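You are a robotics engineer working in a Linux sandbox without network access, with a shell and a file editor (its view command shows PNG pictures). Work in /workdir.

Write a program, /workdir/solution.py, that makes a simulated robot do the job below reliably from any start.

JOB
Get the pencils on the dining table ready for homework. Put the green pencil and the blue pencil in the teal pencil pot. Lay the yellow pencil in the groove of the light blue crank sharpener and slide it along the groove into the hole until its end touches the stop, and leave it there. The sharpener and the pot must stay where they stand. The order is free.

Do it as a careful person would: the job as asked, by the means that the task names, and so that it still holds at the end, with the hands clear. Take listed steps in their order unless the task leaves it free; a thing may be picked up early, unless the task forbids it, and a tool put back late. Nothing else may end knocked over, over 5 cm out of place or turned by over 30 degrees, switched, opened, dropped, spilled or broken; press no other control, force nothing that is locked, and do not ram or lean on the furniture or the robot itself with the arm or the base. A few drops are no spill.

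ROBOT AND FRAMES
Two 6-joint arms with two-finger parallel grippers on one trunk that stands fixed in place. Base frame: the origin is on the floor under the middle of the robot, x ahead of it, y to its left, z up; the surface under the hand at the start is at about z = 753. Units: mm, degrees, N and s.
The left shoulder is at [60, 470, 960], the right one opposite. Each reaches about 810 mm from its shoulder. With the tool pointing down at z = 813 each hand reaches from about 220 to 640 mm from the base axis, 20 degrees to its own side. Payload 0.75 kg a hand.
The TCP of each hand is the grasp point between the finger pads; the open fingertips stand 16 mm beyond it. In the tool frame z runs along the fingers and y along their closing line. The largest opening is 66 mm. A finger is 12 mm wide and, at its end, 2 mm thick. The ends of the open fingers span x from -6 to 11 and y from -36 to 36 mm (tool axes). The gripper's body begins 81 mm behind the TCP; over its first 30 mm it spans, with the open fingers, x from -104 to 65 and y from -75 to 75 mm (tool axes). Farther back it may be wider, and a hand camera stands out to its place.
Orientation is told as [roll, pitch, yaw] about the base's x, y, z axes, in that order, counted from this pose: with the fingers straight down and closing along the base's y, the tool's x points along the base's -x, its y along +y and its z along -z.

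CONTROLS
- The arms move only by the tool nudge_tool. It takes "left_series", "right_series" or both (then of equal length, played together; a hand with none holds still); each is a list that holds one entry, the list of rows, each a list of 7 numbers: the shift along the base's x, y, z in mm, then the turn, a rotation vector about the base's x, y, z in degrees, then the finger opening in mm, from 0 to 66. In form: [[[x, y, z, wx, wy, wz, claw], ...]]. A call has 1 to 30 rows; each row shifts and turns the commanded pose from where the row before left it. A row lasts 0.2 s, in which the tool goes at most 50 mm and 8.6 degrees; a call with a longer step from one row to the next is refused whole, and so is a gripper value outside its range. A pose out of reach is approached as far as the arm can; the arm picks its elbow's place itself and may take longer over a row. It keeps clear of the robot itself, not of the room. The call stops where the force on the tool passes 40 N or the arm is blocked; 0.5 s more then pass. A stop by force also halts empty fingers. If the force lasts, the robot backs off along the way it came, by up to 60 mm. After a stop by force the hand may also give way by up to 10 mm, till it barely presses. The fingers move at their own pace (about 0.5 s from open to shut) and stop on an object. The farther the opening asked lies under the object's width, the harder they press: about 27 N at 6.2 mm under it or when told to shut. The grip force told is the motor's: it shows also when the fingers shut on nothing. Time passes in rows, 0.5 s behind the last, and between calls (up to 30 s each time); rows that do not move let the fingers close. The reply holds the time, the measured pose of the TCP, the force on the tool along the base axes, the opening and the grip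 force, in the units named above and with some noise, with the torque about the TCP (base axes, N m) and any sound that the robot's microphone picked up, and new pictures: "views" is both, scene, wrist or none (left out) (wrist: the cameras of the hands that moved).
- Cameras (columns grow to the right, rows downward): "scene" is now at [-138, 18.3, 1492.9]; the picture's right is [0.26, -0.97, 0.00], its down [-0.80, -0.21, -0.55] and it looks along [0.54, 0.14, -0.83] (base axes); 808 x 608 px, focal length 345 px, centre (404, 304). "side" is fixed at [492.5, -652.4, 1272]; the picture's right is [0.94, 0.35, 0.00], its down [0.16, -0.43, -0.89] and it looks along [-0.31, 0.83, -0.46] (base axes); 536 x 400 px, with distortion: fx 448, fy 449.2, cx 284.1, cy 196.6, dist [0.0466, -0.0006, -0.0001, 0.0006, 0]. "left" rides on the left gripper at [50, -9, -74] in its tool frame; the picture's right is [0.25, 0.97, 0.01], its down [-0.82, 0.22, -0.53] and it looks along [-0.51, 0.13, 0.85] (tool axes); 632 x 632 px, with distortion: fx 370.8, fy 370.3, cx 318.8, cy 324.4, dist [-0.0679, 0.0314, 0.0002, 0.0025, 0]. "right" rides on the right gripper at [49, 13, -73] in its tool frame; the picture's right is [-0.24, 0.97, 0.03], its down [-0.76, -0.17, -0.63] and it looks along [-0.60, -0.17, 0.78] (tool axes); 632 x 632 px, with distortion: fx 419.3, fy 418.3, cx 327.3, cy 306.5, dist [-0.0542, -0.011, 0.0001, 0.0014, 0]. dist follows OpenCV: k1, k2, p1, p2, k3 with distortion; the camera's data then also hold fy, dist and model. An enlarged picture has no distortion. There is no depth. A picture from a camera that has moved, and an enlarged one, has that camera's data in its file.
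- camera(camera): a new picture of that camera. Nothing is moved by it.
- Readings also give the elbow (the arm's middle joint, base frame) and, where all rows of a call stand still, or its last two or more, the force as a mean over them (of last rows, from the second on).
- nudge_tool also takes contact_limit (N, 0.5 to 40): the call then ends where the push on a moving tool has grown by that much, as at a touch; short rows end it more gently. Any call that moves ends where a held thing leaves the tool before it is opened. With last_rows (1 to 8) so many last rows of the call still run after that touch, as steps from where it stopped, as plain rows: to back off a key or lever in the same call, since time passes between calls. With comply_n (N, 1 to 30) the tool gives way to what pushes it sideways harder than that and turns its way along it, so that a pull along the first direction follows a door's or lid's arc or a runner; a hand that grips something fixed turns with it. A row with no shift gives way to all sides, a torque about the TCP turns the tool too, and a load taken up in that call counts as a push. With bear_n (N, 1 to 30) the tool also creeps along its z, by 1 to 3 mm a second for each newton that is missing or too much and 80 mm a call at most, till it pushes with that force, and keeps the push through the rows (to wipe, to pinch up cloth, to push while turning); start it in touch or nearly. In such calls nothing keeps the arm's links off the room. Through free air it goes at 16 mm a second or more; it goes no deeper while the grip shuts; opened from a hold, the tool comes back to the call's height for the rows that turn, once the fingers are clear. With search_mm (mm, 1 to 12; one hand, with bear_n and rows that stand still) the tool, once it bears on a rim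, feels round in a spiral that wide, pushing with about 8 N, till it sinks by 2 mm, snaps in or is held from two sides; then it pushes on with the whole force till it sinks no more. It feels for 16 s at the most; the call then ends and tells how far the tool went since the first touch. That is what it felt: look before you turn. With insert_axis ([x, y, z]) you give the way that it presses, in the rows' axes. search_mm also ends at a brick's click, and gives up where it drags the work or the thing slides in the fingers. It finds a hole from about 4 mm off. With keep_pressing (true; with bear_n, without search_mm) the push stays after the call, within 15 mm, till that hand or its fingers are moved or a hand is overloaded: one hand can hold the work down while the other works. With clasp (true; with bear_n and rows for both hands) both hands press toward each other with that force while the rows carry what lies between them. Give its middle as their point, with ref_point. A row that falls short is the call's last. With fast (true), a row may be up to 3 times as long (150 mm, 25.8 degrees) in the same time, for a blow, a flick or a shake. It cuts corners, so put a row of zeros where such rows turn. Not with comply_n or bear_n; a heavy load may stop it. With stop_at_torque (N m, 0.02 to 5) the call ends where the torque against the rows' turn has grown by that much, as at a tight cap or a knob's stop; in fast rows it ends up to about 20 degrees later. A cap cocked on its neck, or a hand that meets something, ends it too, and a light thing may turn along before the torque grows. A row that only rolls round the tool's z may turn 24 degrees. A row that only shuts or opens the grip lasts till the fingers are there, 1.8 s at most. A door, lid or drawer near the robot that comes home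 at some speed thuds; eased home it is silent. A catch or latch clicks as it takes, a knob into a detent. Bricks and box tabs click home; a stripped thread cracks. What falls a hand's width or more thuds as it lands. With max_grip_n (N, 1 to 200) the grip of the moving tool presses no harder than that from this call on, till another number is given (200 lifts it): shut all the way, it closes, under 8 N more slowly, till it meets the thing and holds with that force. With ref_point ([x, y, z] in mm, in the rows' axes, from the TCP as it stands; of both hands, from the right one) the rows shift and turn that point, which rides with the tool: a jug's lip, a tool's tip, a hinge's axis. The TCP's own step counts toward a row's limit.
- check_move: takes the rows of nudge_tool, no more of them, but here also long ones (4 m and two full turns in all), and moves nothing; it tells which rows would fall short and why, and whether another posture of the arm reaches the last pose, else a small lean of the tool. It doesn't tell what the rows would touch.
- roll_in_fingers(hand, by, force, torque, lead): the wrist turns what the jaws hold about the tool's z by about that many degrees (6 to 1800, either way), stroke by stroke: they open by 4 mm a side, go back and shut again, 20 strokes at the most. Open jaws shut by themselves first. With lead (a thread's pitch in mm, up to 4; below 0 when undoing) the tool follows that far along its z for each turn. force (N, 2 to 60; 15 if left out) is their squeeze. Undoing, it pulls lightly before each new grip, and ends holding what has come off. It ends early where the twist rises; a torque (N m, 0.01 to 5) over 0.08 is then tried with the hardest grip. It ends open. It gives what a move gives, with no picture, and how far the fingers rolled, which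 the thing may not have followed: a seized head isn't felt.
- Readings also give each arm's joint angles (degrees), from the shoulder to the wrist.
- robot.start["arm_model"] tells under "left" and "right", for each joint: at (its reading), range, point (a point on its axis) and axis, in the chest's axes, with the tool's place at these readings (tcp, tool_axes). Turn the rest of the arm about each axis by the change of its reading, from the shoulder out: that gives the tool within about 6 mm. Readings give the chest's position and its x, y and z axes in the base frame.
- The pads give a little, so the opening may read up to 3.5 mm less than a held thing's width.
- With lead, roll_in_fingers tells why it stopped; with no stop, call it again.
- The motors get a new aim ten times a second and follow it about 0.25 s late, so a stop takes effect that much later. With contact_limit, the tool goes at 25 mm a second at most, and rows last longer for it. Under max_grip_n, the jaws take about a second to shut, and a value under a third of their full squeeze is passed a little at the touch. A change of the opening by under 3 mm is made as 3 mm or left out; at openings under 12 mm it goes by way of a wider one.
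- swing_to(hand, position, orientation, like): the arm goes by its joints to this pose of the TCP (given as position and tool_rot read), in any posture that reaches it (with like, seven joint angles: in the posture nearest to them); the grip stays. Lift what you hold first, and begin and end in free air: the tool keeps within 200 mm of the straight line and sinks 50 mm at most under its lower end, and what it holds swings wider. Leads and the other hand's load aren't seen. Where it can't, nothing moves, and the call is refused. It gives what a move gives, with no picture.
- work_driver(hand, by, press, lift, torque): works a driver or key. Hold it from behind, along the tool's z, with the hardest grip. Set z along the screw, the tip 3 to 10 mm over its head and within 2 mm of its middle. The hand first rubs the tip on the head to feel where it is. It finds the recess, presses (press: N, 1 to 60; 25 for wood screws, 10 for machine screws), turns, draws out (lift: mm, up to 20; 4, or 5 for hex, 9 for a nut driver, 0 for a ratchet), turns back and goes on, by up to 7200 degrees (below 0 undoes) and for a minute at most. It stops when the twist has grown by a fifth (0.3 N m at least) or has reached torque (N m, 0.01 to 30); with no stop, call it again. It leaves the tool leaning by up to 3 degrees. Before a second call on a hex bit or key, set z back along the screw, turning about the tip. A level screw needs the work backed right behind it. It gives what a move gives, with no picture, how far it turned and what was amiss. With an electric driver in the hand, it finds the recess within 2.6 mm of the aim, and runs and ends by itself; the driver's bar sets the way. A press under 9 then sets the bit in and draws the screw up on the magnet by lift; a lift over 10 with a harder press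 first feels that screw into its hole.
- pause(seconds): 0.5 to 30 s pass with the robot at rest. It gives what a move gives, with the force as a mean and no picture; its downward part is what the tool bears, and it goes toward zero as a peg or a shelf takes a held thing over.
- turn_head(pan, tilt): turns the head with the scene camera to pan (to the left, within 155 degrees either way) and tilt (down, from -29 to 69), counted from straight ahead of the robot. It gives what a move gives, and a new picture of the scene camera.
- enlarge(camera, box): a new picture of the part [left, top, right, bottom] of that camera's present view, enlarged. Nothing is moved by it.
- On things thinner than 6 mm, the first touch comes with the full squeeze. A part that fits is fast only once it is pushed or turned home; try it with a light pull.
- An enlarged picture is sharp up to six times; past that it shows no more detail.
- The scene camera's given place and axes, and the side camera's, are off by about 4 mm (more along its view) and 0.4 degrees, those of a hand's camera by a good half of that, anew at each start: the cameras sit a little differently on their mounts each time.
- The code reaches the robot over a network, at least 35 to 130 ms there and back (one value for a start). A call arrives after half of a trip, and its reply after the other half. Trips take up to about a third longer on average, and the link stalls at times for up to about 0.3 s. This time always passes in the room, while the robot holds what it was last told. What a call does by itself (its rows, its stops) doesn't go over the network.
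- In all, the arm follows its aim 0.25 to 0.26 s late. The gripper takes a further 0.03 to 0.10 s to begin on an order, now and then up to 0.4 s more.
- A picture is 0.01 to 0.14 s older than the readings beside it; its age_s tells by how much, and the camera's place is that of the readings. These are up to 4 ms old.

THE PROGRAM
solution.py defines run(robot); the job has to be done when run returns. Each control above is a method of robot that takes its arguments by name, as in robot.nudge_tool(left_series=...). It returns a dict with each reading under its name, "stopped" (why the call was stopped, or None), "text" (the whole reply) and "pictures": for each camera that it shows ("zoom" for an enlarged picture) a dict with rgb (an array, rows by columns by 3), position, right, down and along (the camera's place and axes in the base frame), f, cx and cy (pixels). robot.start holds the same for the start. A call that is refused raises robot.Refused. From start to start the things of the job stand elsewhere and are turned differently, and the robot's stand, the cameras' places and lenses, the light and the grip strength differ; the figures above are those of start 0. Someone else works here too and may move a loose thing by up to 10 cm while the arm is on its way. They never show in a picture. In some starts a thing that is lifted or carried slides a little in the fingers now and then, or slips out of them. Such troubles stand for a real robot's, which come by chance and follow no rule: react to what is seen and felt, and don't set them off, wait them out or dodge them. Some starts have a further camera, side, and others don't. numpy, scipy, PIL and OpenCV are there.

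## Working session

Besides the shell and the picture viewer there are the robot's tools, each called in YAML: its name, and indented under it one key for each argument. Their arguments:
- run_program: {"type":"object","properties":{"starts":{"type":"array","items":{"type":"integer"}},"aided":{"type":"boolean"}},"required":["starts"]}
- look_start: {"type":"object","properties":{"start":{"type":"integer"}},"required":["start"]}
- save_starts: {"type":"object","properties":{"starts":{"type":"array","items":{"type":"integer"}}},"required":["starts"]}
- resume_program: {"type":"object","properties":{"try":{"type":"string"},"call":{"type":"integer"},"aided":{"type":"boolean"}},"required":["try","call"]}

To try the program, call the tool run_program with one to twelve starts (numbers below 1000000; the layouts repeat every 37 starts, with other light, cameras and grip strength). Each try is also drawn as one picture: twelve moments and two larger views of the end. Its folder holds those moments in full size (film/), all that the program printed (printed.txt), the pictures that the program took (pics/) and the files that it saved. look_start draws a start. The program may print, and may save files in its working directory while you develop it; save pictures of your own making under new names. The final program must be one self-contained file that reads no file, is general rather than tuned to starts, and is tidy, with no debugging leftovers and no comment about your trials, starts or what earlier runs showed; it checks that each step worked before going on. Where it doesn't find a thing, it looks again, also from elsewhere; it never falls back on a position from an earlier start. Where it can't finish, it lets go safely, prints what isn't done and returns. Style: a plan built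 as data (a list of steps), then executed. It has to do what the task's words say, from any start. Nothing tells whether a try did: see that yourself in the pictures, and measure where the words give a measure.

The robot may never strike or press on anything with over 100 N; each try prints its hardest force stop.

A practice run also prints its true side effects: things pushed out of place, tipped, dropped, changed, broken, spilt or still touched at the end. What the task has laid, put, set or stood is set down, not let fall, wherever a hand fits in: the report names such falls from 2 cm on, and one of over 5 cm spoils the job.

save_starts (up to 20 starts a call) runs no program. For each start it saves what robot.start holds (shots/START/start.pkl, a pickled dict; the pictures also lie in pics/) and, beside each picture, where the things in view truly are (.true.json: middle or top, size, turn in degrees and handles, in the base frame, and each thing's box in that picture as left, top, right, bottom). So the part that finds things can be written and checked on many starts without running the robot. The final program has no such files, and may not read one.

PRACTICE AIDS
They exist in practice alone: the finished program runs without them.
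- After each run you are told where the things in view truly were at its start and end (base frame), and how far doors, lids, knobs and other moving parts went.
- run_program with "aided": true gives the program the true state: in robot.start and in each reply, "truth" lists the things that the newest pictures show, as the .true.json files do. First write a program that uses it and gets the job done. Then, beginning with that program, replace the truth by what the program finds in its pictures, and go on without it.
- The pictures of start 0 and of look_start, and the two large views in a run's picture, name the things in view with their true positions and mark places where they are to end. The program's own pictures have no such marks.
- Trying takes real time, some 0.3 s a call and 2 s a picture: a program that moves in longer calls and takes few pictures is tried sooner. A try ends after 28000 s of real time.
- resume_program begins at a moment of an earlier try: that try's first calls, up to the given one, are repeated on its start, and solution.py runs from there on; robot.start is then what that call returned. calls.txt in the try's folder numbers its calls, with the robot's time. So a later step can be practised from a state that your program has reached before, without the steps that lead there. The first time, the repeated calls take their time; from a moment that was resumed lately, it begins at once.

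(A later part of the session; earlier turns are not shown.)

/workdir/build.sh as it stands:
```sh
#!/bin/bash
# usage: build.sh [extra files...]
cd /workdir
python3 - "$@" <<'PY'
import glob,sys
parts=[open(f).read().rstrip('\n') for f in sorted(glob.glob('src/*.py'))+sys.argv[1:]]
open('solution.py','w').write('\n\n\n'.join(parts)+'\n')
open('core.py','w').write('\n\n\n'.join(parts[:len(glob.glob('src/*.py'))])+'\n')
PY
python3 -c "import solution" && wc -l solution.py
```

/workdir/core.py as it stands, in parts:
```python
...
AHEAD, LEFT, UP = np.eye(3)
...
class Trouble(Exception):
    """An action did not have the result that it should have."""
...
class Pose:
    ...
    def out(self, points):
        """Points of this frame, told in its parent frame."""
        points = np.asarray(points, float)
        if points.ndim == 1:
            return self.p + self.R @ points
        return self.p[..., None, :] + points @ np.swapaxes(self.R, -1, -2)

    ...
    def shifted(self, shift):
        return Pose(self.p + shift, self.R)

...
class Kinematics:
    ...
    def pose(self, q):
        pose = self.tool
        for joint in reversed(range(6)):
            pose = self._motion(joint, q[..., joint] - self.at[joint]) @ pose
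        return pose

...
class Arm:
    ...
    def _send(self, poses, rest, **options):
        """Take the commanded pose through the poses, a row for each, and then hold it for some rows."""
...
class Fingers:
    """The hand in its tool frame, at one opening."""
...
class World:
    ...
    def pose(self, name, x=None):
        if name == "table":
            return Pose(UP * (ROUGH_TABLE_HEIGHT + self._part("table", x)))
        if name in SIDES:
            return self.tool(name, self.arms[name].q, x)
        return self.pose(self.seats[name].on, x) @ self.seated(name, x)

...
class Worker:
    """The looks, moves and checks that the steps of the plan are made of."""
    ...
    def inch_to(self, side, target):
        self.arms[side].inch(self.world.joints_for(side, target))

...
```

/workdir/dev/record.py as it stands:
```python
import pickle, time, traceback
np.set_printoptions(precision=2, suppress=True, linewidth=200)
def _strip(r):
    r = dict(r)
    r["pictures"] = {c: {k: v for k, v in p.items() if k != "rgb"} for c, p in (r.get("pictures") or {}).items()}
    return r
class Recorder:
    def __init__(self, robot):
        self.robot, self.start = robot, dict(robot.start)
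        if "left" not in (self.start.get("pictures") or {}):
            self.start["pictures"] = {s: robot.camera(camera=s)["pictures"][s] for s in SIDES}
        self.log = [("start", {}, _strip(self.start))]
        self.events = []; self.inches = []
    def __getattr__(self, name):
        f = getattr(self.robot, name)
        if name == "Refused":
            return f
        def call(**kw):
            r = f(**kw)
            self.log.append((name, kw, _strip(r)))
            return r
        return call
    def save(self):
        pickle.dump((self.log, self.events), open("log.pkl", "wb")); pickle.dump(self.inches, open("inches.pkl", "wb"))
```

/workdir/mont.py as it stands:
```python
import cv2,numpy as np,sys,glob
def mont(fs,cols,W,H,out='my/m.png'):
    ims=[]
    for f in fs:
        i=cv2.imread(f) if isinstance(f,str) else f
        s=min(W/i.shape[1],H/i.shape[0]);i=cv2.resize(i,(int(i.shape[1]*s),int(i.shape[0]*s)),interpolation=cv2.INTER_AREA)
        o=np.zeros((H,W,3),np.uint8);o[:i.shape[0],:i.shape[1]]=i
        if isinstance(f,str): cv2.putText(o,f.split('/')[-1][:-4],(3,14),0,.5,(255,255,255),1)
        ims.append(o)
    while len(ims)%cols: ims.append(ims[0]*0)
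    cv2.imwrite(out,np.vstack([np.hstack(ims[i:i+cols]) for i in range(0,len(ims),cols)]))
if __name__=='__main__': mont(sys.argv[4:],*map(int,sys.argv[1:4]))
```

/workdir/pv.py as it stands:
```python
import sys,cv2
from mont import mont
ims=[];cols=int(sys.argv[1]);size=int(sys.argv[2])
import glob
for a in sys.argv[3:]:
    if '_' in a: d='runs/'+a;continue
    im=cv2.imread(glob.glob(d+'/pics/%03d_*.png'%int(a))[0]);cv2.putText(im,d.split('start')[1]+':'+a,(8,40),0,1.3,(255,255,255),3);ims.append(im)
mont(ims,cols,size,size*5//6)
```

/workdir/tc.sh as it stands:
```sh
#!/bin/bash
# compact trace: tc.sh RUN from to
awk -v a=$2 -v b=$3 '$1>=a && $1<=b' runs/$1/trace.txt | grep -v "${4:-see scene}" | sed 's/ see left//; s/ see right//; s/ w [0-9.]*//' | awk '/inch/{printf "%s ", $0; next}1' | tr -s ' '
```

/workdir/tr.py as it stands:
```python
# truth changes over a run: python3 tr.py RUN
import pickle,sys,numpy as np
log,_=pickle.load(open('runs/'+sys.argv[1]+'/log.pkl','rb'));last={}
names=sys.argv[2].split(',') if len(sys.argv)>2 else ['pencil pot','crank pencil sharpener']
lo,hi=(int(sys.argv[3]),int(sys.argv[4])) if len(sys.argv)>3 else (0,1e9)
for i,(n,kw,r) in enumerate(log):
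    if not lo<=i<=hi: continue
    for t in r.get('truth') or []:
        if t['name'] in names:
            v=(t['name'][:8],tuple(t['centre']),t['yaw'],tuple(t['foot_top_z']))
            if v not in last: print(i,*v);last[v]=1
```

View /workdir/my/ends.png

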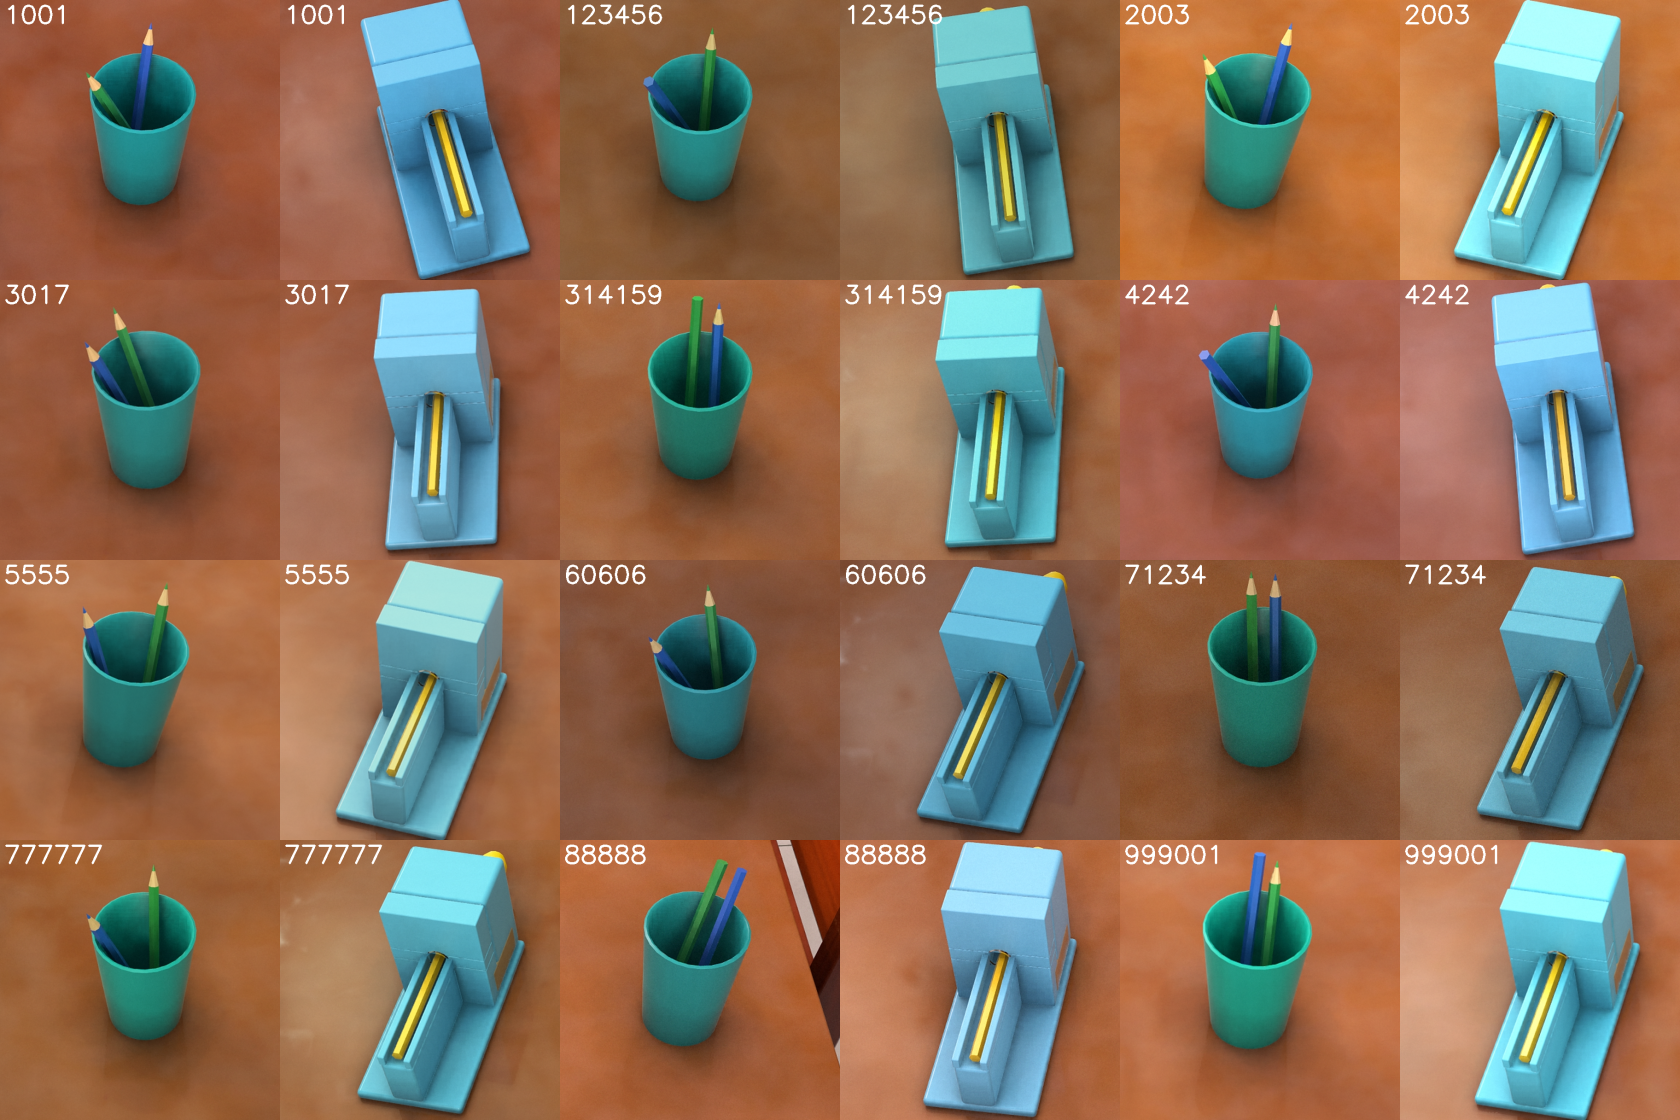

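```bash
cd /workdir && ./build.sh dev/record.py dev/hook.py && cat dev/hook.py && python3 pv.py 5 370 033_start2003 13 21 30 46 57 80 118 128 248 254 033_start71234 115 130 132 133 141
```

```text
1880 solution.py
_R = [None]; _W = [None]; _T = []
def _note(*a):
    _T.append("%d " % (len(_R[0].log) - 1) + " ".join(str(v) for v in a))
def _plain(seats):
    return {n: (s.on, s.near.p, s.near.R, s.pivot) for n, s in seats.items()}
def _snap(w):
    return dict(x=w.x.copy(), P=w.P.astype(np.float64), seats=_plain(w.seats), votes=dict(w.votes), lf={s: (p.p, p.R) for s, p in w.looked_from.items()},
                corner=None if w.corner is None else (w.corner.p, w.corner.R), arms={s: (a.reading.p, a.reading.R, a.q, a.width) for s, a in w.arms.items()})
def _state(w, side):
    t = w.pose(side); out = ["tipz %.1f" % (min(t.out([x, y * w.arms[side].width / 2, Fingers.TIP])[2] for x in (Fingers.BACK, Fingers.FRONT) for y in (-1, 1)) - w.pose("table").p[2]), "w %.1f" % w.arms[side].width]
    for n in w.seats:
        rel = w.pose(n).into(t.out(Fingers.END)); on = w.rides_on(n)
        if n in PENCILS and on == side:
            s = w.seated(n); out.append("%s in hand %s pitch %.1f yaw %.1f" % (n[0], rel.round(1), np.degrees(np.arcsin(s.R[2, 0])), np.degrees(np.arcsin(s.R[1, 0]))))
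            f = "sharpener" if n == "yellow" else "pot"; e = w.pose(f).into(w.pose(n).out(PENCILS[n].axis()))
            if norm(e[:, :2]).min() < 40: out.append("ends %s %s" % (e[0].round(1), e[1].round(1)))
        elif n in PENCILS and on == "table" and PENCILS[n].distance(rel) < 60: out.append("%s %s" % (n[0], rel.round(1)))
        elif n in PENCILS and on == "sharpener":
            out.append("tail %s tip %s sh %s" % (w.seated(n).p.round(2), w.pose("sharpener").into(t.out([Fingers.FRONT, 0, Fingers.TIP])).round(1), w.seated("sharpener").p[:2].round(1)))
    return " ".join(out)
_see = World.see
def see(self, source, picture, search=(), **kw):
    before = _snap(self); seats = self.seats; t = time.time()
    m = _see(self, source, picture, search, **kw)
    _R[0].events.append(dict(call=picture.call, source=source, search=list(search), kw=kw, before=before, after=_snap(self), found=list(m)))
    _note(" see", source, "".join(n[0].upper() if n in self.seats and self.seats[n] is not seats.get(n) else n[0] for n in m), _state(self, source) if source in SIDES else "")
    return m
World.see = see
_pinit = Picture.__init__
def _pi(self, data):
    _pinit(self, data); self.call = len(_R[0].log) - 1 if _R[0] else 0
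Picture.__init__ = _pi
def _wrap(name):
    f = getattr(Worker, name)
    def g(self, *a, **k):
        _W[0] = self
        extra = ["%s %s %s o%d c%.1f" % (x.side, x.end, np.r_[x.grip.out(Fingers.END)[0], Rotation.from_matrix(x.grip.R @ np.diag([1, -1, -1])).as_euler('ZXY', degrees=True) * [1, 1, -1]].round(), x.opening, x.cost) for x in a if isinstance(x, Grasp)]
        _note(name, *[x for x in a if isinstance(x, str)], *[x.on for x in a if isinstance(x, Goal)], *extra)
        try:
            r = f(self, *a, **k)
        except Trouble as e:
            _note("TROUBLE", e); raise
        if name == "lower_to": _note(" ->", _state(self.world, a[0]))
        if name == "survey": _note(" ->", {n: self.world.rides_on(n) for n in PENCILS})
        return r
    setattr(Worker, name, g)
for _n in "survey pick_up put_down lower_to slide_to_stop let_go".split(): _wrap(_n)
_inch = Arm.inch
def inch(self, q):
    p = self.reading.p; q0 = self.q; _inch(self, q); _note("  inch", (self.kin.pose(q).p - p).round(1), "miss", (self.reading.p - self.kin.pose(q).p).round(1))
    _R[0].inches.append((q0, q, self.q, self._lead()))
Arm.inch = inch
TRIES = 4
_run = run
def run(robot):
    _R[0] = Recorder(robot); t = time.time()
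    try:
        _run(_R[0])
    except Exception:
        traceback.print_exc()
    _R[0].save(); open("trace.txt", "w").write("\n".join(_T) + "\nreal %.0f s\n" % (time.time() - t))
```

View /workdir/my/m.png

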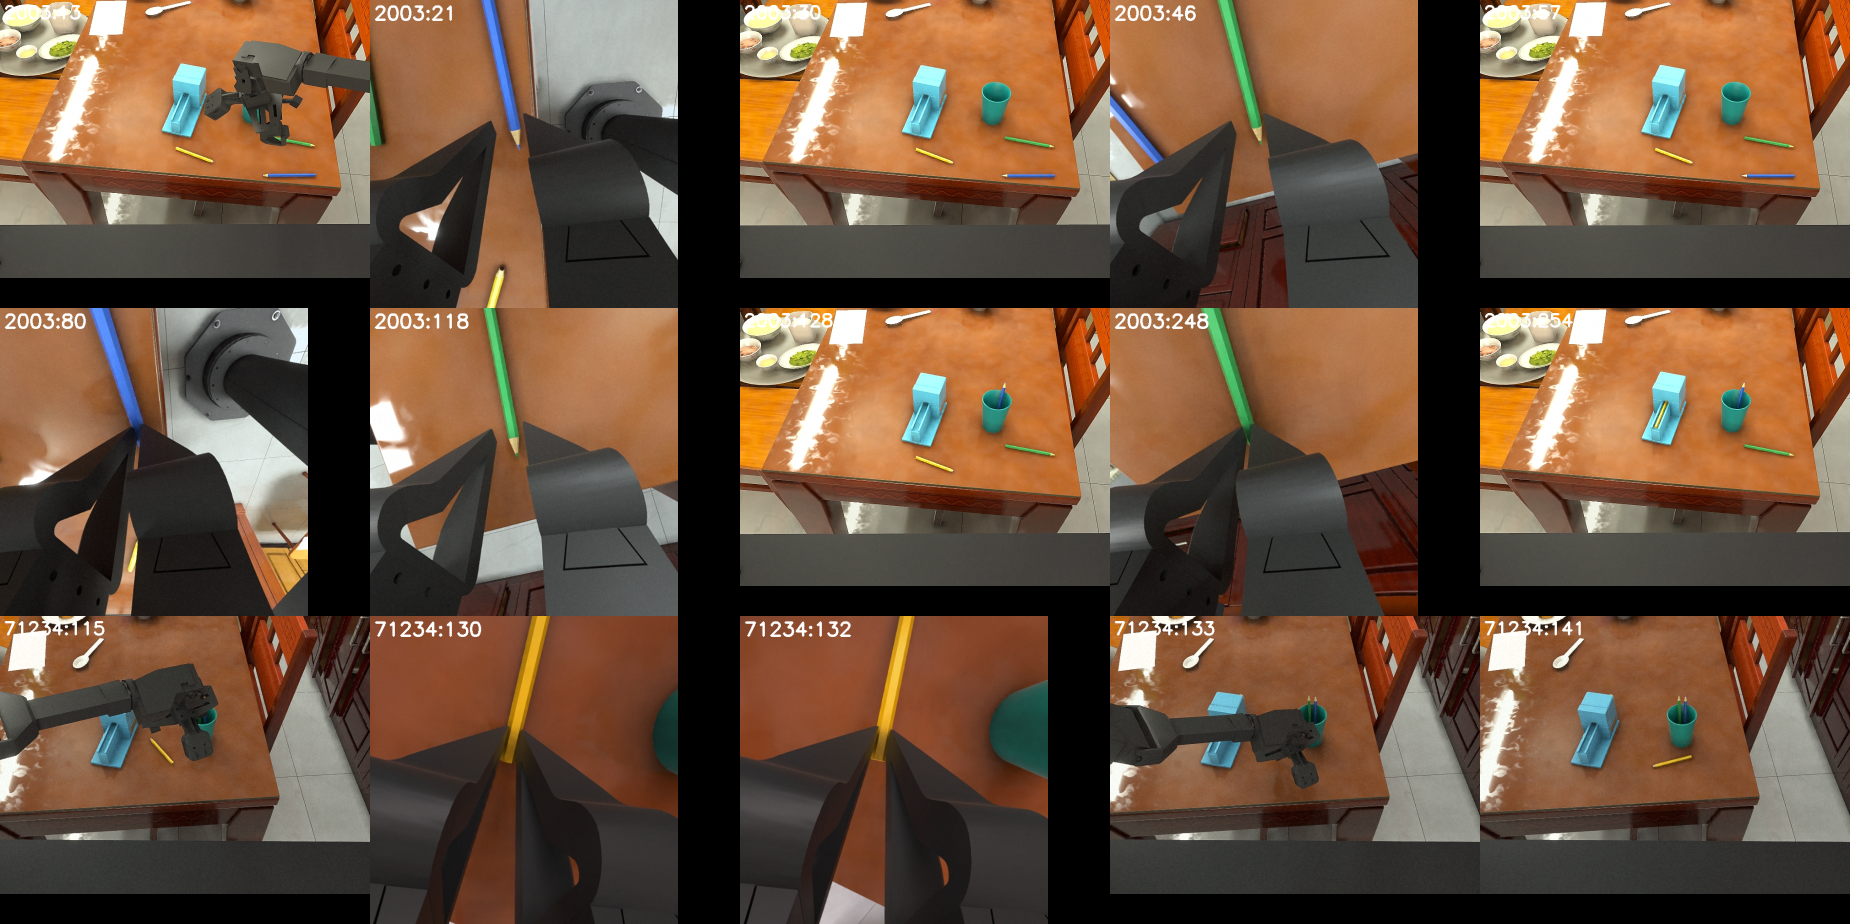

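run_program:
  starts: [2003,58,5555]
  aided: true

```text
start 2003: the program ran to its end; ended at 342 s after 210 calls; force stops 0; side effects: none; picture: runs/034_start2003/film.png
truly, at the start (base frame, mm): coloured pencil middle [442.0, -235.0, 758.0], turned -104.0 degrees; pencil pot middle [533.0, -146.0, 802.0], turned -90.0 degrees; coloured pencil middle [339.0, -213.0, 758.0], turned 90.0 degrees; pencil middle [400.0, 10.0, 758.0], turned -115.0 degrees; sharpener bore top [525.0, 42.0, 804.0], turned -106.0 degrees; crank pencil sharpener middle [546.0, 36.0, 804.0], turned -106.0 degrees; sharpener crank middle [648.0, 7.0, 795.0], turned to -0.0 degrees (shut 0.0, open 360.0)
truly, at the end (base frame, mm): coloured pencil middle [436.0, -233.0, 758.0], turned -89.0 degrees; pencil pot middle [533.0, -146.0, 802.0], turned -90.0 degrees; coloured pencil middle [529.0, -130.0, 820.0], turned 76.0 degrees; pencil middle [524.0, 42.0, 808.0], turned -16.0 degrees; sharpener bore top [526.0, 42.0, 804.0], turned -106.0 degrees
truly, parts that move: sharpener crank turns from 0 (shut) to 360 (open) degrees: -0 at the start, -0 to -0 on the way, 0 at the end
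put the blue pencil in the pot
put the green pencil in the pot
  the green pencil is not where it was
lay the yellow pencil in the groove
slide the yellow pencil to the stop
put the green pencil in the pot
put the green pencil in the pot
  the fingers missed the green pencil
put the green pencil in the pot
  the fingers missed the green pencil
Not done: put the green pencil in the pot

start 58: the program ran to its end; ended at 289 s after 180 calls; force stops 0; side effects: none; picture: runs/034_start58/film.png
truly, at the start (base frame, mm): coloured pencil middle [375.0, -139.0, 753.0], turned 69.0 degrees; pencil pot middle [476.0, -6.0, 797.0], turned -174.0 degrees; coloured pencil middle [361.0, 45.0, 753.0], turned -38.0 degrees; pencil middle [328.0, 157.0, 753.0], turned -50.0 degrees; sharpener bore top [446.0, 183.0, 799.0], turned -79.0 degrees; crank pencil sharpener middle [468.0, 187.0, 799.0], turned -79.0 degrees; sharpener crank middle [571.0, 207.0, 789.0], turned to -0.0 degrees (shut 0.0, open 360.0)
truly, at the end (base frame, mm): coloured pencil middle [487.0, -2.0, 812.0], turned -173.0 degrees; pencil pot middle [476.0, -6.0, 797.0], turned -174.0 degrees; coloured pencil middle [478.0, -26.0, 816.0], turned 111.0 degrees; pencil middle [447.0, 180.0, 803.0], turned 11.0 degrees; sharpener bore top [448.0, 183.0, 799.0], turned -79.0 degrees; crank pencil sharpener middle [469.0, 187.0, 799.0], turned -79.0 degrees
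truly, parts that move: sharpener crank turns from 0 (shut) to 360 (open) degrees: -0 at the start, -0 to -0 on the way, 0 at the end
put the blue pencil in the pot
put the green pencil in the pot
  the right arm was stopped: stopped in row 6 (right hand): the held thing left the tool; the commanded pose is now the measured one
put the green pencil in the pot
lay the yellow pencil in the groove
slide the yellow pencil to the stop
All done.

start 5555: the program ran to its end; ended at 253 s after 156 calls; force stops 0; side effects: none; picture: runs/034_start5555/film.png
truly, at the start (base frame, mm): coloured pencil middle [442.0, -235.0, 758.0], turned -104.0 degrees; pencil pot middle [533.0, -146.0, 802.0], turned -90.0 degrees; coloured pencil middle [339.0, -213.0, 758.0], turned 90.0 degrees; pencil middle [400.0, 10.0, 758.0], turned -115.0 degrees; sharpener bore top [525.0, 42.0, 804.0], turned -106.0 degrees; crank pencil sharpener middle [546.0, 36.0, 804.0], turned -106.0 degrees
truly, at the end (base frame, mm): coloured pencil middle [526.0, -135.0, 821.0], turned 74.0 degrees; pencil pot middle [533.0, -146.0, 802.0], turned -90.0 degrees; coloured pencil middle [531.0, -128.0, 821.0], turned 76.0 degrees; pencil middle [524.0, 40.0, 808.0], turned -16.0 degrees; sharpener bore top [527.0, 42.0, 804.0], turned -106.0 degrees
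truly, parts that move: sharpener crank turns from 0 (shut) to 360 (open) degrees: -0 at the start, -0 to -0 on the way, -0 at the end
put the blue pencil in the pot
put the green pencil in the pot
lay the yellow pencil in the groove
slide the yellow pencil to the stop
All done.
```

```bash
cd /workdir && cp my/solution_032.py solution.py; grep -E "pick_up|see (left|right)|->|TROUBLE" runs/034_start2003/trace.txt | grep -v "tail \[" | grep -v "{" | cut -c1-150; sed -n '/^class Fingers/,$p' src/c_shapes.py
```

```text
0  see left l tipz 265.9 w 65.9
0  see right r tipz 329.0 w 65.9
11  see right spgby tipz 150.0 w 65.9
12 pick_up blue right point [23. -0.  0. 24.] o20 c0.1
14  see right gby tipz 43.5 w 20.5 b [106.7  -0.4  42. ]
16  see right gby tipz 23.5 w 20.5 b [107.1  -0.5  22. ]
18  see right by tipz 11.0 w 20.5 b [107.4  -0.7   9.6]
20  -> tipz -1.1 w 20.5 b [105.9   1.5  -2.6]
22  see right b tipz -1.1 w 6.1 b in hand [106.4   0.2  -3. ] pitch -23.6 yaw 0.6
24  see right gb tipz 30.5 w 6.1 b in hand [106.4   0.2  -2.9] pitch -23.4 yaw 0.6
27  see right sby tipz 217.0 w 6.1 b in hand [106.    0.1  -2.5] pitch -24.2 yaw 0.7 ends [-11.6  -7.2 120.7] [-11.8  33.2 244.3]
30  see right sby tipz 208.4 w 6.1 b in hand [106.3   0.1  -2.7] pitch -23.6 yaw 0.6 ends [-11.6 -11.  111.9] [-11.   29.5 235.5]
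34  -> tipz 106.7 w 6.1 b in hand [106.3   0.1  -2.7] pitch -23.6 yaw 0.6 ends [-11.   -9.4   9.9] [-10.8  30.3 133.7]
45  see right g tipz 169.9 w 65.9
46 pick_up green right point [23. -0.  0. 12.] o20 c0.4
48  see right g tipz 46.7 w 20.5 g [108.1  -0.9  44.3]
50  see right G tipz 23.2 w 20.5
50 TROUBLE the green pencil is not where it was
60  see left lsy tipz 169.8 w 65.9
63  see left sy tipz 45.7 w 14.4 y [11.2  0.5 43.5]
65  see left sy tipz 20.7 w 14.4 y [10.4 -0.3 18.5]
67  see left y tipz 10.9 w 14.4 y [11.7 -0.2  8.7]
69  -> tipz -0.7 w 14.4 y [11.   1.8 -2.9]
71  see left y tipz -1.0 w 6.5 y in hand [ 9.4 -0.  -2.6] pitch 14.7 yaw -0.3
73  see left sy tipz 31.3 w 6.5 y in hand [ 9.   0.  -2.6] pitch 14.1 yaw -0.3
77  see left sy tipz 81.4 w 6.5 y in hand [ 8.8 -0.  -3.1] pitch 17.4 yaw -0.1 ends [-111.5   -2.7   86.2] [-7.7 -2.4 80.7]
80  see left sy tipz 59.5 w 6.5 y in hand [ 8.9 -0.1 -3.2] pitch 17.8 yaw -0.1 ends [-111.7    1.2   64.2] [-7.7  0.7 62.9]
83  see left sy tipz 60.7 w 6.5 y in hand [ 8.9 -0.1 -3.2] pitch 17.9 yaw -0.1 ends [-111.1   -0.2   65.4] [-7.1 -0.5 64.8]
87  -> tipz 49.7 w 6.5 y in hand [ 8.9 -0.1 -3.2] pitch 17.9 yaw -0.1 ends [-109.9   -0.4   54.4] [-5.9 -0.2 54.9]
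175 pick_up green right point [23. -0.  0. 12.] o20 c0.6
184 TROUBLE the fingers missed the green pencil
194 pick_up green right point [23. -0.  0. -0.] o20 c2.2
203 TROUBLE the fingers missed the green pencil
class Fingers:
    """The hand in its tool frame, at one opening."""

    TIP, FRONT, BACK = 17.5, 8.2, -1.6
    END = np.array([(FRONT + BACK) / 2, 0, TIP])
    TOLERANCE = 0.15
    EDGES = [((14.84, 16.7, -15), (8.22, 1.69, 18.51), (1, 1, 1), 12),      # from, to, outer side, points
             ((8.22, 0.39, 18.51), (-1.61, 0.12, 17.85), (0, -1, 0), 6),
             ((-1.61, 0.12, 17.85), (-13.4, 3.36, -15), (0, -1, 0), 12)]
    SECTIONS = [(TIP, BACK, FRONT, 1.5), (9, -5, 10, 6), (-2, -9, 12, 11), (-15, -14, 15, 17),
                (-30, -20, 22, 24), (-45, -27, 30, 28), (-66, -27, 27, 28)]  # z, x from, x to, thickness
    BODY = [((-30, -76, -105), (30, 76, -79)), ((-108, -27, -135), (-55, 27, -88)),
            ((38, -28, -88), (68, 28, -62)), ((-35, -40, -230), (35, 40, -110))]
    CORNERS = np.vstack([box_corners(*box) for box in [((-24, -36, -66), (26, 36, -30)), *BODY]])

    def __init__(self, opening):
        self.half = LEFT * opening / 2
        finger = self.half + [(x, y, z) for z, back, front, thick in subdivided(self.SECTIONS, 2)
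                              for x in np.linspace(back, front, int((front - back) / 12) + 2) for y in (0, thick)]
        self.hulls = [finger, finger * [1, -1, 1]]

    def outline(self, eye):
        rows = [((point + self.half) * mirror, unit(np.subtract(b, a)) * mirror, np.multiply(out, mirror), False)
                for mirror in ([1, -1, 1], [1, 1, 1]) for a, b, out, count in self.EDGES
                for point in np.linspace(a, b, count + 2)[1:-1]]
        return Outline(*(np.array(column) for column in zip(*rows)))

    @staticmethod
    def edge_strength(inside, outside, slope, inner, on_robot):
        return ((brightness(inside) < 100) & (brightness(outside) > brightness(inside) + 40)) * slope.mean(-1)

    def points(self):
        """Points all over the hand, for keeping it clear of things."""
        parts = list(self.hulls)
        for low, high in self.BODY:
            block = np.stack(grid(*(np.linspace(a, b, int((b - a) / 26) + 2) for a, b in zip(low, high))), -1)
            parts.append(block[box_distance(block, low, high) > -1])
        return np.vstack(parts)


POT, SHARPENER = Pot(), Sharpener()
PENCILS = {"green": Pencil(greenness, 114.2, 130.0), "blue": Pencil(blueness, 114.2, 130.0),
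           "yellow": Pencil(yellowness, 95.0, 104.0)}
SOLIDS = {"sharpener": SHARPENER, "pot": POT}
SHAPES = {**SOLIDS, **PENCILS}
TITLES = {name: name + " pencil" * (name in PENCILS) for name in SHAPES}
```

```bash
cd /workdir && ./tc.sh 034_start2003 140 205 | sed 's/tail \[.*sh \[[^]]*\]//' | cut -c1-330; python3 tr.py 034_start2003 "coloured pencil" 140 210;  ./tc.sh 034_start58 43 80 | sed 's/tail \[.*sh \[[^]]*\]//' | cut -c1-330;
```

```text
141 spg tipz 154.7 
142 pick_up green right tail [ 30. -0. 0. -18.] o20 c2.6
144 pg tipz 45.2  g [31.2 -0.6 43.3]
145 inch [ 0.8 1.1 -21. ] miss [-1.6 0.3 -3. ] 146 g tipz 21.3  g [30.2 -1.7 19.3]
147 inch [ 1.6 -0.3 -10.1] miss [-1. -0.3 -0.1] 148 g tipz 11.1  g [30.6 -1.1 9.1]
148 lower_to right
149 inch [ 1. 0.3 -6.5] miss [ 0.4 -0.9 -1.3] 150 inch [-0.4 0.9 -3.1] miss [ 1.7 -0.8 0.8] 151 inch [-1.7 0.8 -0.8] miss [ 0.7 0.1 -0.4] 151 -> tipz -0.3  g [29.7 0.7 -2.1]
153 g tipz -0.2  g in hand [30.4 -0.1 -2.1] pitch -17.6 yaw 0.1
155 sg tipz 31.5  g in hand [30.4 -0.1 -2.1] pitch -17.3 yaw 0.1
155 put_down green table
158 g tipz 31.1  g in hand [30.1 -0. -2.3] pitch -16.9 yaw 0.2
160 inch [ -0.8 0. -16.2] miss [ 1.2 -0. 1.6] 161 g tipz 16.4  g in hand [30.5 -0. -2.2] pitch -16.1 yaw 0.1
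162 lower_to right
163 inch [ -1.1 -0.1 -10. ] miss [-0.7 0.3 -0.5] 164 inch [ 0.7 -0.3 -6.1] miss [0.3 0.4 0.7] 164 -> tipz 0.5  g in hand [30.5 -0. -2.2] pitch -16.1 yaw 0.1
166 survey
172 -> {'green': 'table', 'blue': 'pot', 'yellow': 'sharpener'}
174 g tipz 170.6 
175 pick_up green right point [23. -0. 0. 12.] o20 c0.6
177 g tipz 45.6  g [107.4 2. 43.3]
178 inch [ -2. 0.3 -21.6] miss [-0.7 -0.9 0.9] 179 g tipz 25.1  g [108.4 -1. 22.7]
180 inch [ 0.9 1.3 -14. ] miss [-1.2 0.9 -1.6] 181 g tipz 9.6  g [106.5 -1.6 7.3]
181 lower_to right
182 inch [ 1.4 -0.7 -5.7] miss [0.1 0.6 0.7] 183 inch [-0.1 -0.6 -4.6] miss [1.5 0.2 0.4] 183 -> tipz 0.4  g [107. 1.5 -1.9]
184 TROUBLE the fingers missed the green pencil
184 let_go
185 survey
191 -> {'green': 'table', 'blue': 'pot', 'yellow': 'sharpener'}
193 pg tipz 169.6 
194 pick_up green right point [23. -0. 0. -0.] o20 c2.2
196 g tipz 46.7  g [106.4 0.3 43.2]
197 inch [ -0.4 -0.8 -22.6] miss [ 0.5 -1.5 -0.2] 198 g tipz 23.9  g [108.8 0.7 20.5]
199 inch [ -0.8 1.7 -12.8] miss [-0.2 -0.5 -0.8] 200 g tipz 10.4  g [107.8 -0.5 7. ]
200 lower_to right
201 inch [ 0.4 0.6 -6.2] miss [-0. 0. -1.] 202 inch [ 0. -0. -3.1] miss [-0. 0. -0.3] 202 -> tipz -0.1  g [107.1 -0.1 -3.5]
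203 TROUBLE the fingers missed the green pencil
203 let_go
204 survey
140 coloured (535.0, -259.0, 758.0) -103.0 (754.0, 762.0)
140 coloured (529.0, -130.0, 820.0) 76.0 (758.0, 882.0)
152 coloured (534.0, -259.0, 758.0) -103.0 (754.0, 762.0)
154 coloured (534.0, -259.0, 790.0) -103.0 (786.0, 794.0)
157 coloured (435.0, -233.0, 789.0) -90.0 (785.0, 793.0)
158 coloured (435.0, -233.0, 789.0) -90.0 (784.0, 793.0)
160 coloured (435.0, -233.0, 774.0) -90.0 (770.0, 779.0)
163 coloured (434.0, -233.0, 764.0) -90.0 (760.0, 769.0)
164 coloured (435.0, -233.0, 759.0) -90.0 (755.0, 763.0)
165 coloured (435.0, -233.0, 758.0) -90.0 (754.0, 762.0)
203 coloured (436.0, -233.0, 758.0) -89.0 (754.0, 762.0)
45 -> {'green': 'table', 'blue': 'pot', 'yellow': 'table'}
47 rg tipz 174.3
48 pick_up green right tail [12. -0. 0. -0.] o20 c1.8
50 g tipz 46.7 g [ 9.8 -0.3 43.3]
51 inch [ 0.9 1.9 -22.5] miss [ 0.8 0.5 -0.2] 52 g tipz 24.0 g [12.6 -0.9 20.6]
53 inch [ -0.7 -0.5 -12.8] miss [-0.7 -0.5 -1.3] 54 g tipz 9.7 g [11. 0.2 6.3]
54 lower_to right
55 inch [ 0.8 0.5 -5.8] miss [ 0. -0. 0.3] 56 inch [-0. -0. -4.1] miss [0.8 0.3 1.7] 57 inch [-0.8 -0.3 -1.7] miss [ 0. 0.2 -0.2] 57 -> tipz -0.0 g [12. -0.3 -3.4]
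59 g tipz 0.1 g in hand [11.7 -0.1 -3.5] pitch 0.0 yaw 0.2
60 TROUBLE the right arm was stopped: stopped in row 6 (right hand): the held thing left the tool; the commanded pose is now the measured one
60 let_go
61 survey
68 -> {'green': 'table', 'blue': 'pot', 'yellow': 'table'}
70 rg tipz 168.9
71 pick_up green right tail [22. -0. 0. 12.] o20 c3.1
73 g tipz 45.1 g [21.3 -1.3 42.8]
74 inch [ -0.7 0.9 -21. ] miss [-0.5 0.3 0.1] 75 g tipz 24.3 g [22. 0.3 21.9]
76 inch [ 0.6 -0.3 -13.1] miss [ 0.1 0.2 -0.3] 77 g tipz 10.8 g [22.1 -0.4 8.4]
77 lower_to right
78 inch [-0.1 -0.2 -6.4] miss [-0.2 -0.4 -1.2] 79 inch [ 0.2 0.4 -3.1] miss [-0.1 0.2 0.6] 80 inch [ 0.1 -0.2 -0.6] miss [-0.2 0.6 -0.4] 80 -> tipz -0.3 g [22.4 0. -2.7]
```

```bash
cd /workdir && cat > dev/probe.py <<'E'
class _Stop(Exception): pass
_count = [0]
def _probe(self, side, target, point, near=0.4):
    w, arm = self.world, self.arms[side]
    def sig():
        f = lambda x: w.pose(side, x).out(Fingers.END)[2] - w.pose("table", x).p[2]
        J = np.array([(f(w.x + s) - f(w.x)) / 1e-4 for s in 1e-4 * np.eye(len(w.x))]); return np.sqrt(J @ w.P @ J)
    print(side, "sigma %.1f" % sig(), target.p.round())
    rows = []
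    for g in (6, 4, 2, 0, -2, -4, -6, -8):
        self.inch_to(side, target.shifted(UP * g))
        r = arm._send([], rest=3, views="wrist")
        rows.append([g, (w.pose(side).out(point) - target.out(point))[2], (arm.aim.p - arm.reading.p)[2], r[side + "_force"][2]])
    for k, row in zip(("goal", "gap", "lead", "Fz"), np.transpose(rows)): print("  %4s" % k, " ".join("%5.1f" % v for v in row))
    _count[0] += 1
    if _count[0] >= 3: raise _Stop()
    raise Trouble("probe")
Worker.lower_to = _probe
traceback.print_exc = lambda: None
E
./build.sh dev/record.py dev/hook.py dev/probe.py
```

```text
1901 solution.py
```

run_program:
  starts: [2003,58,1001]
  aided: true

```text
start 2003: the program ran to its end; ended at 138 s after 102 calls; force stops 0; side effects: none; picture: runs/035_start2003/film.png
truly, at the start (base frame, mm): coloured pencil middle [442.0, -235.0, 758.0], turned -104.0 degrees; pencil pot middle [533.0, -146.0, 802.0], turned -90.0 degrees; coloured pencil middle [339.0, -213.0, 758.0], turned 90.0 degrees; pencil middle [400.0, 10.0, 758.0], turned -115.0 degrees; sharpener bore top [525.0, 42.0, 804.0], turned -106.0 degrees; crank pencil sharpener middle [546.0, 36.0, 804.0], turned -106.0 degrees; sharpener crank middle [648.0, 7.0, 795.0], turned to -0.0 degrees (shut 0.0, open 360.0)
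truly, at the end (base frame, mm): coloured pencil middle [442.0, -235.0, 758.0], turned -104.0 degrees; pencil pot middle [533.0, -146.0, 802.0], turned -90.0 degrees; coloured pencil middle [339.0, -213.0, 758.0], turned 90.0 degrees; pencil middle [400.0, 10.0, 758.0], turned -115.0 degrees; sharpener bore top [525.0, 42.0, 804.0], turned -106.0 degrees; crank pencil sharpener middle [546.0, 36.0, 804.0], turned -106.0 degrees; sharpener crank middle [648.0, 7.0, 795.0], turned to -0.0 degrees (shut 0.0, open 360.0)
truly, parts that move: sharpener crank turns from 0 (shut) to 360 (open) degrees: -0 at the start, -0 to -0 on the way, -0 at the end
put the blue pencil in the pot
right sigma 1.2 [ 340. -166.  773.]
  goal   6.0   4.0   2.0   0.0  -2.0  -4.0  -6.0  -8.0
   gap   6.3   2.1   1.7   0.7  -1.8  -4.9  -5.4  -7.3
  lead   0.8   3.8   3.8   1.3   1.0   3.1   1.1   1.4
    Fz   6.3   4.0   4.6   5.3   4.9   4.8   5.9   8.5
  probe
put the green pencil in the pot
right sigma 1.2 [ 431. -289.  774.]
  goal   6.0   4.0   2.0   0.0  -2.0  -4.0  -6.0  -8.0
   gap   5.2   4.2   2.5  -0.1  -0.7  -4.1  -7.4  -8.2
  lead   4.4   4.3   1.6   3.6   0.7   2.5   4.0   4.2
    Fz   5.3   4.9   7.0   4.5   6.2   6.7   6.0   6.4
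  probe
put the blue pencil in the pot
right sigma 0.9 [ 341. -174.  772.]
  goal   6.0   4.0   2.0   0.0  -2.0  -4.0  -6.0  -8.0
   gap   5.2   4.3   2.4   0.2  -1.8  -2.8  -6.3  -6.7
  lead   4.7   4.4   2.1   3.5   2.0   0.8   3.6   0.7
    Fz   4.9   4.5   5.0   5.5   4.5   5.0   5.1   4.9

start 58: the program ran to its end; ended at 379 s after 252 calls; force stops 4, the hardest at 46 N; side effects: dining table is still touched; picture: runs/035_start58/film.png
truly, at the start (base frame, mm): coloured pencil middle [375.0, -139.0, 753.0], turned 69.0 degrees; pencil pot middle [476.0, -6.0, 797.0], turned -174.0 degrees; coloured pencil middle [361.0, 45.0, 753.0], turned -38.0 degrees; pencil middle [328.0, 157.0, 753.0], turned -50.0 degrees; sharpener bore top [446.0, 183.0, 799.0], turned -79.0 degrees; crank pencil sharpener middle [468.0, 187.0, 799.0], turned -79.0 degrees; sharpener crank middle [571.0, 207.0, 789.0], turned to -0.0 degrees (shut 0.0, open 360.0)
truly, at the end (base frame, mm): coloured pencil middle [375.0, -139.0, 753.0], turned 69.0 degrees; pencil pot middle [476.0, -6.0, 797.0], turned -174.0 degrees; coloured pencil middle [384.0, -30.0, 753.0], turned -39.0 degrees; pencil middle [328.0, 157.0, 753.0], turned -50.0 degrees; sharpener bore top [446.0, 183.0, 799.0], turned -79.0 degrees; crank pencil sharpener middle [468.0, 187.0, 799.0], turned -79.0 degrees; sharpener crank middle [571.0, 207.0, 789.0], turned to -0.0 degrees (shut 0.0, open 360.0)
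truly, parts that move: sharpener crank turns from 0 (shut) to 360 (open) degrees: -0 at the start, -0 to -0 on the way, -0 at the end
put the blue pencil in the pot
  the blue pencil is not where it was
put the green pencil in the pot
right sigma 1.7 [ 358. -195.  767.]
  the right arm was stopped: stopped in row 5 (right hand): the force on the tool passed its limit at 40 N (the readings are from after the stop); the commanded pose is now the measured one
put the blue pencil in the pot
left sigma 1.1 [339.   6. 768.]
  goal   6.0   4.0   2.0   0.0  -2.0  -4.0  -6.0  -8.0
   gap   7.0   5.3   0.8  -0.1   0.0   0.0  -0.0  -0.1
  lead   3.2   3.8   5.3   5.4   0.5  -3.4  -9.4 -15.6
    Fz   5.3   5.3   4.9   5.0   8.6  11.7  19.3  26.4
  probe
put the green pencil in the pot
right sigma 1.4 [ 359. -187.  768.]
  the right arm was stopped: stopped in row 5 (right hand): the force on the tool passed its limit at 46 N (the readings are from after the stop); the commanded pose is now the measured one
lay the yellow pencil in the groove
left sigma 0.9 [303. 192. 769.]
  the left arm was stopped: stopped in row 4 (left hand): the force on the tool passed its limit at 46 N (the readings are from after the stop); the commanded pose is now the measured one
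put the blue pencil in the pot
right sigma 0.7 [342.   4. 768.]
  goal   6.0   4.0   2.0   0.0  -2.0  -4.0  -6.0  -8.0
   gap   5.0   3.7   2.2   0.4   0.5   0.5   0.7   0.5
  lead   8.2  23.8  23.5   0.1   3.4  -1.2  -7.8 -10.6
    Fz   3.0  -4.9  -3.4   8.4   7.3  14.3  18.0  17.7
  probe
lay the yellow pencil in the groove
left sigma 0.8 [299. 188. 770.]
  the left arm was stopped: stopped in row 5 (left hand): the force on the tool passed its limit at 40 N (the readings are from after the stop); the commanded pose is now the measured one
put the green pencil in the pot
right sigma 0.6 [390. -94. 769.]
  goal   6.0   4.0   2.0   0.0  -2.0  -4.0  -6.0  -8.0
   gap   2.2   8.3   0.9   1.1   1.1   1.1   0.9   0.7
  lead  16.3  20.5   1.7  13.2   3.0  -2.1  -8.9 -17.6
    Fz  -2.7  -4.3   8.8  -0.6   9.6  12.1  21.0  31.9

start 1001: the program ran to its end; ended at 370 s after 255 calls; force stops 4, the hardest at 40 N; side effects: none; picture: runs/035_start1001/film.png
truly, at the start (base frame, mm): coloured pencil middle [388.0, -180.0, 754.0], turned -174.0 degrees; pencil pot middle [433.0, -20.0, 798.0], turned 35.0 degrees; coloured pencil middle [289.0, -10.0, 754.0], turned 82.0 degrees; pencil middle [302.0, 125.0, 754.0], turned -8.0 degrees; sharpener bore top [439.0, 143.0, 800.0], turned -73.0 degrees; crank pencil sharpener middle [459.0, 150.0, 800.0], turned -73.0 degrees; sharpener crank middle [560.0, 181.0, 790.0], turned to -0.0 degrees (shut 0.0, open 360.0)
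truly, at the end (base frame, mm): coloured pencil middle [413.0, -124.0, 754.0], turned -166.0 degrees; pencil pot middle [433.0, -20.0, 798.0], turned 35.0 degrees; coloured pencil middle [289.0, -10.0, 754.0], turned 82.0 degrees; pencil middle [302.0, 125.0, 754.0], turned -8.0 degrees; sharpener bore top [439.0, 143.0, 800.0], turned -73.0 degrees; crank pencil sharpener middle [459.0, 150.0, 800.0], turned -73.0 degrees; sharpener crank middle [560.0, 181.0, 790.0], turned to -0.0 degrees (shut 0.0, open 360.0)
truly, parts that move: sharpener crank turns from 0 (shut) to 360 (open) degrees: -0 at the start, -0 to -0 on the way, -0 at the end
put the blue pencil in the pot
left sigma 1.0 [298.  37. 771.]
  the left arm was stopped: stopped in row 5 (left hand): the force on the tool passed its limit at 40 N (the readings are from after the stop); the commanded pose is now the measured one
put the green pencil in the pot
  the green pencil is not where it was
put the green pencil in the pot
right sigma 1.2 [ 370. -136.  769.]
  goal   6.0   4.0   2.0   0.0  -2.0  -4.0  -6.0  -8.0
   gap   3.6   3.8   2.5   1.2  -0.3  -0.3  -0.3  -0.4
  lead   4.1   4.3   3.8   0.3   0.5  -4.8 -10.4 -15.9
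    Fz   4.6   4.7   5.0   5.2   7.9  13.7  21.1  31.7
  probe
lay the yellow pencil in the groove
left sigma 0.9 [262. 130. 769.]
  the left arm was stopped: stopped in row 4 (left hand): the force on the tool passed its limit at 40 N (the readings are from after the stop); the commanded pose is now the measured one
put the blue pencil in the pot
left sigma 0.8 [298.  40. 768.]
  the left arm was stopped: stopped in row 4 (left hand): the force on the tool passed its limit at 40 N (the readings are from after the stop); the commanded pose is now the measured one
put the blue pencil in the pot
right sigma 1.0 [283. -70. 769.]
  the right arm was stopped: stopped in row 5 (right hand): the force on the tool passed its limit at 40 N (the readings are from after the stop); the commanded pose is now the measured one
lay the yellow pencil in the groove
left sigma 0.7 [264. 130. 771.]
  goal   6.0   4.0   2.0   0.0  -2.0  -4.0  -6.0  -8.0
   gap   5.0   2.5   0.4  -0.3  -0.5  -0.4  -0.6  -0.6
  lead   4.6   4.6   4.0   4.9   3.1  -1.9  -8.2 -15.5
    Fz   3.7   5.1   4.0   4.0   7.1  12.2  25.3  32.8
  probe
put the green pencil in the pot
right sigma 0.8 [ 373. -135.  769.]
  goal   6.0   4.0   2.0   0.0  -2.0  -4.0  -6.0  -8.0
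   gap   7.5   5.1  -0.1  -0.1  -0.5  -0.5  -0.5  -0.6
  lead   1.4   0.4   4.6  16.8   1.1  -2.3  -7.8 -11.7
    Fz   5.8   5.8   4.4  -4.3   9.5  15.0  18.5  25.5
```

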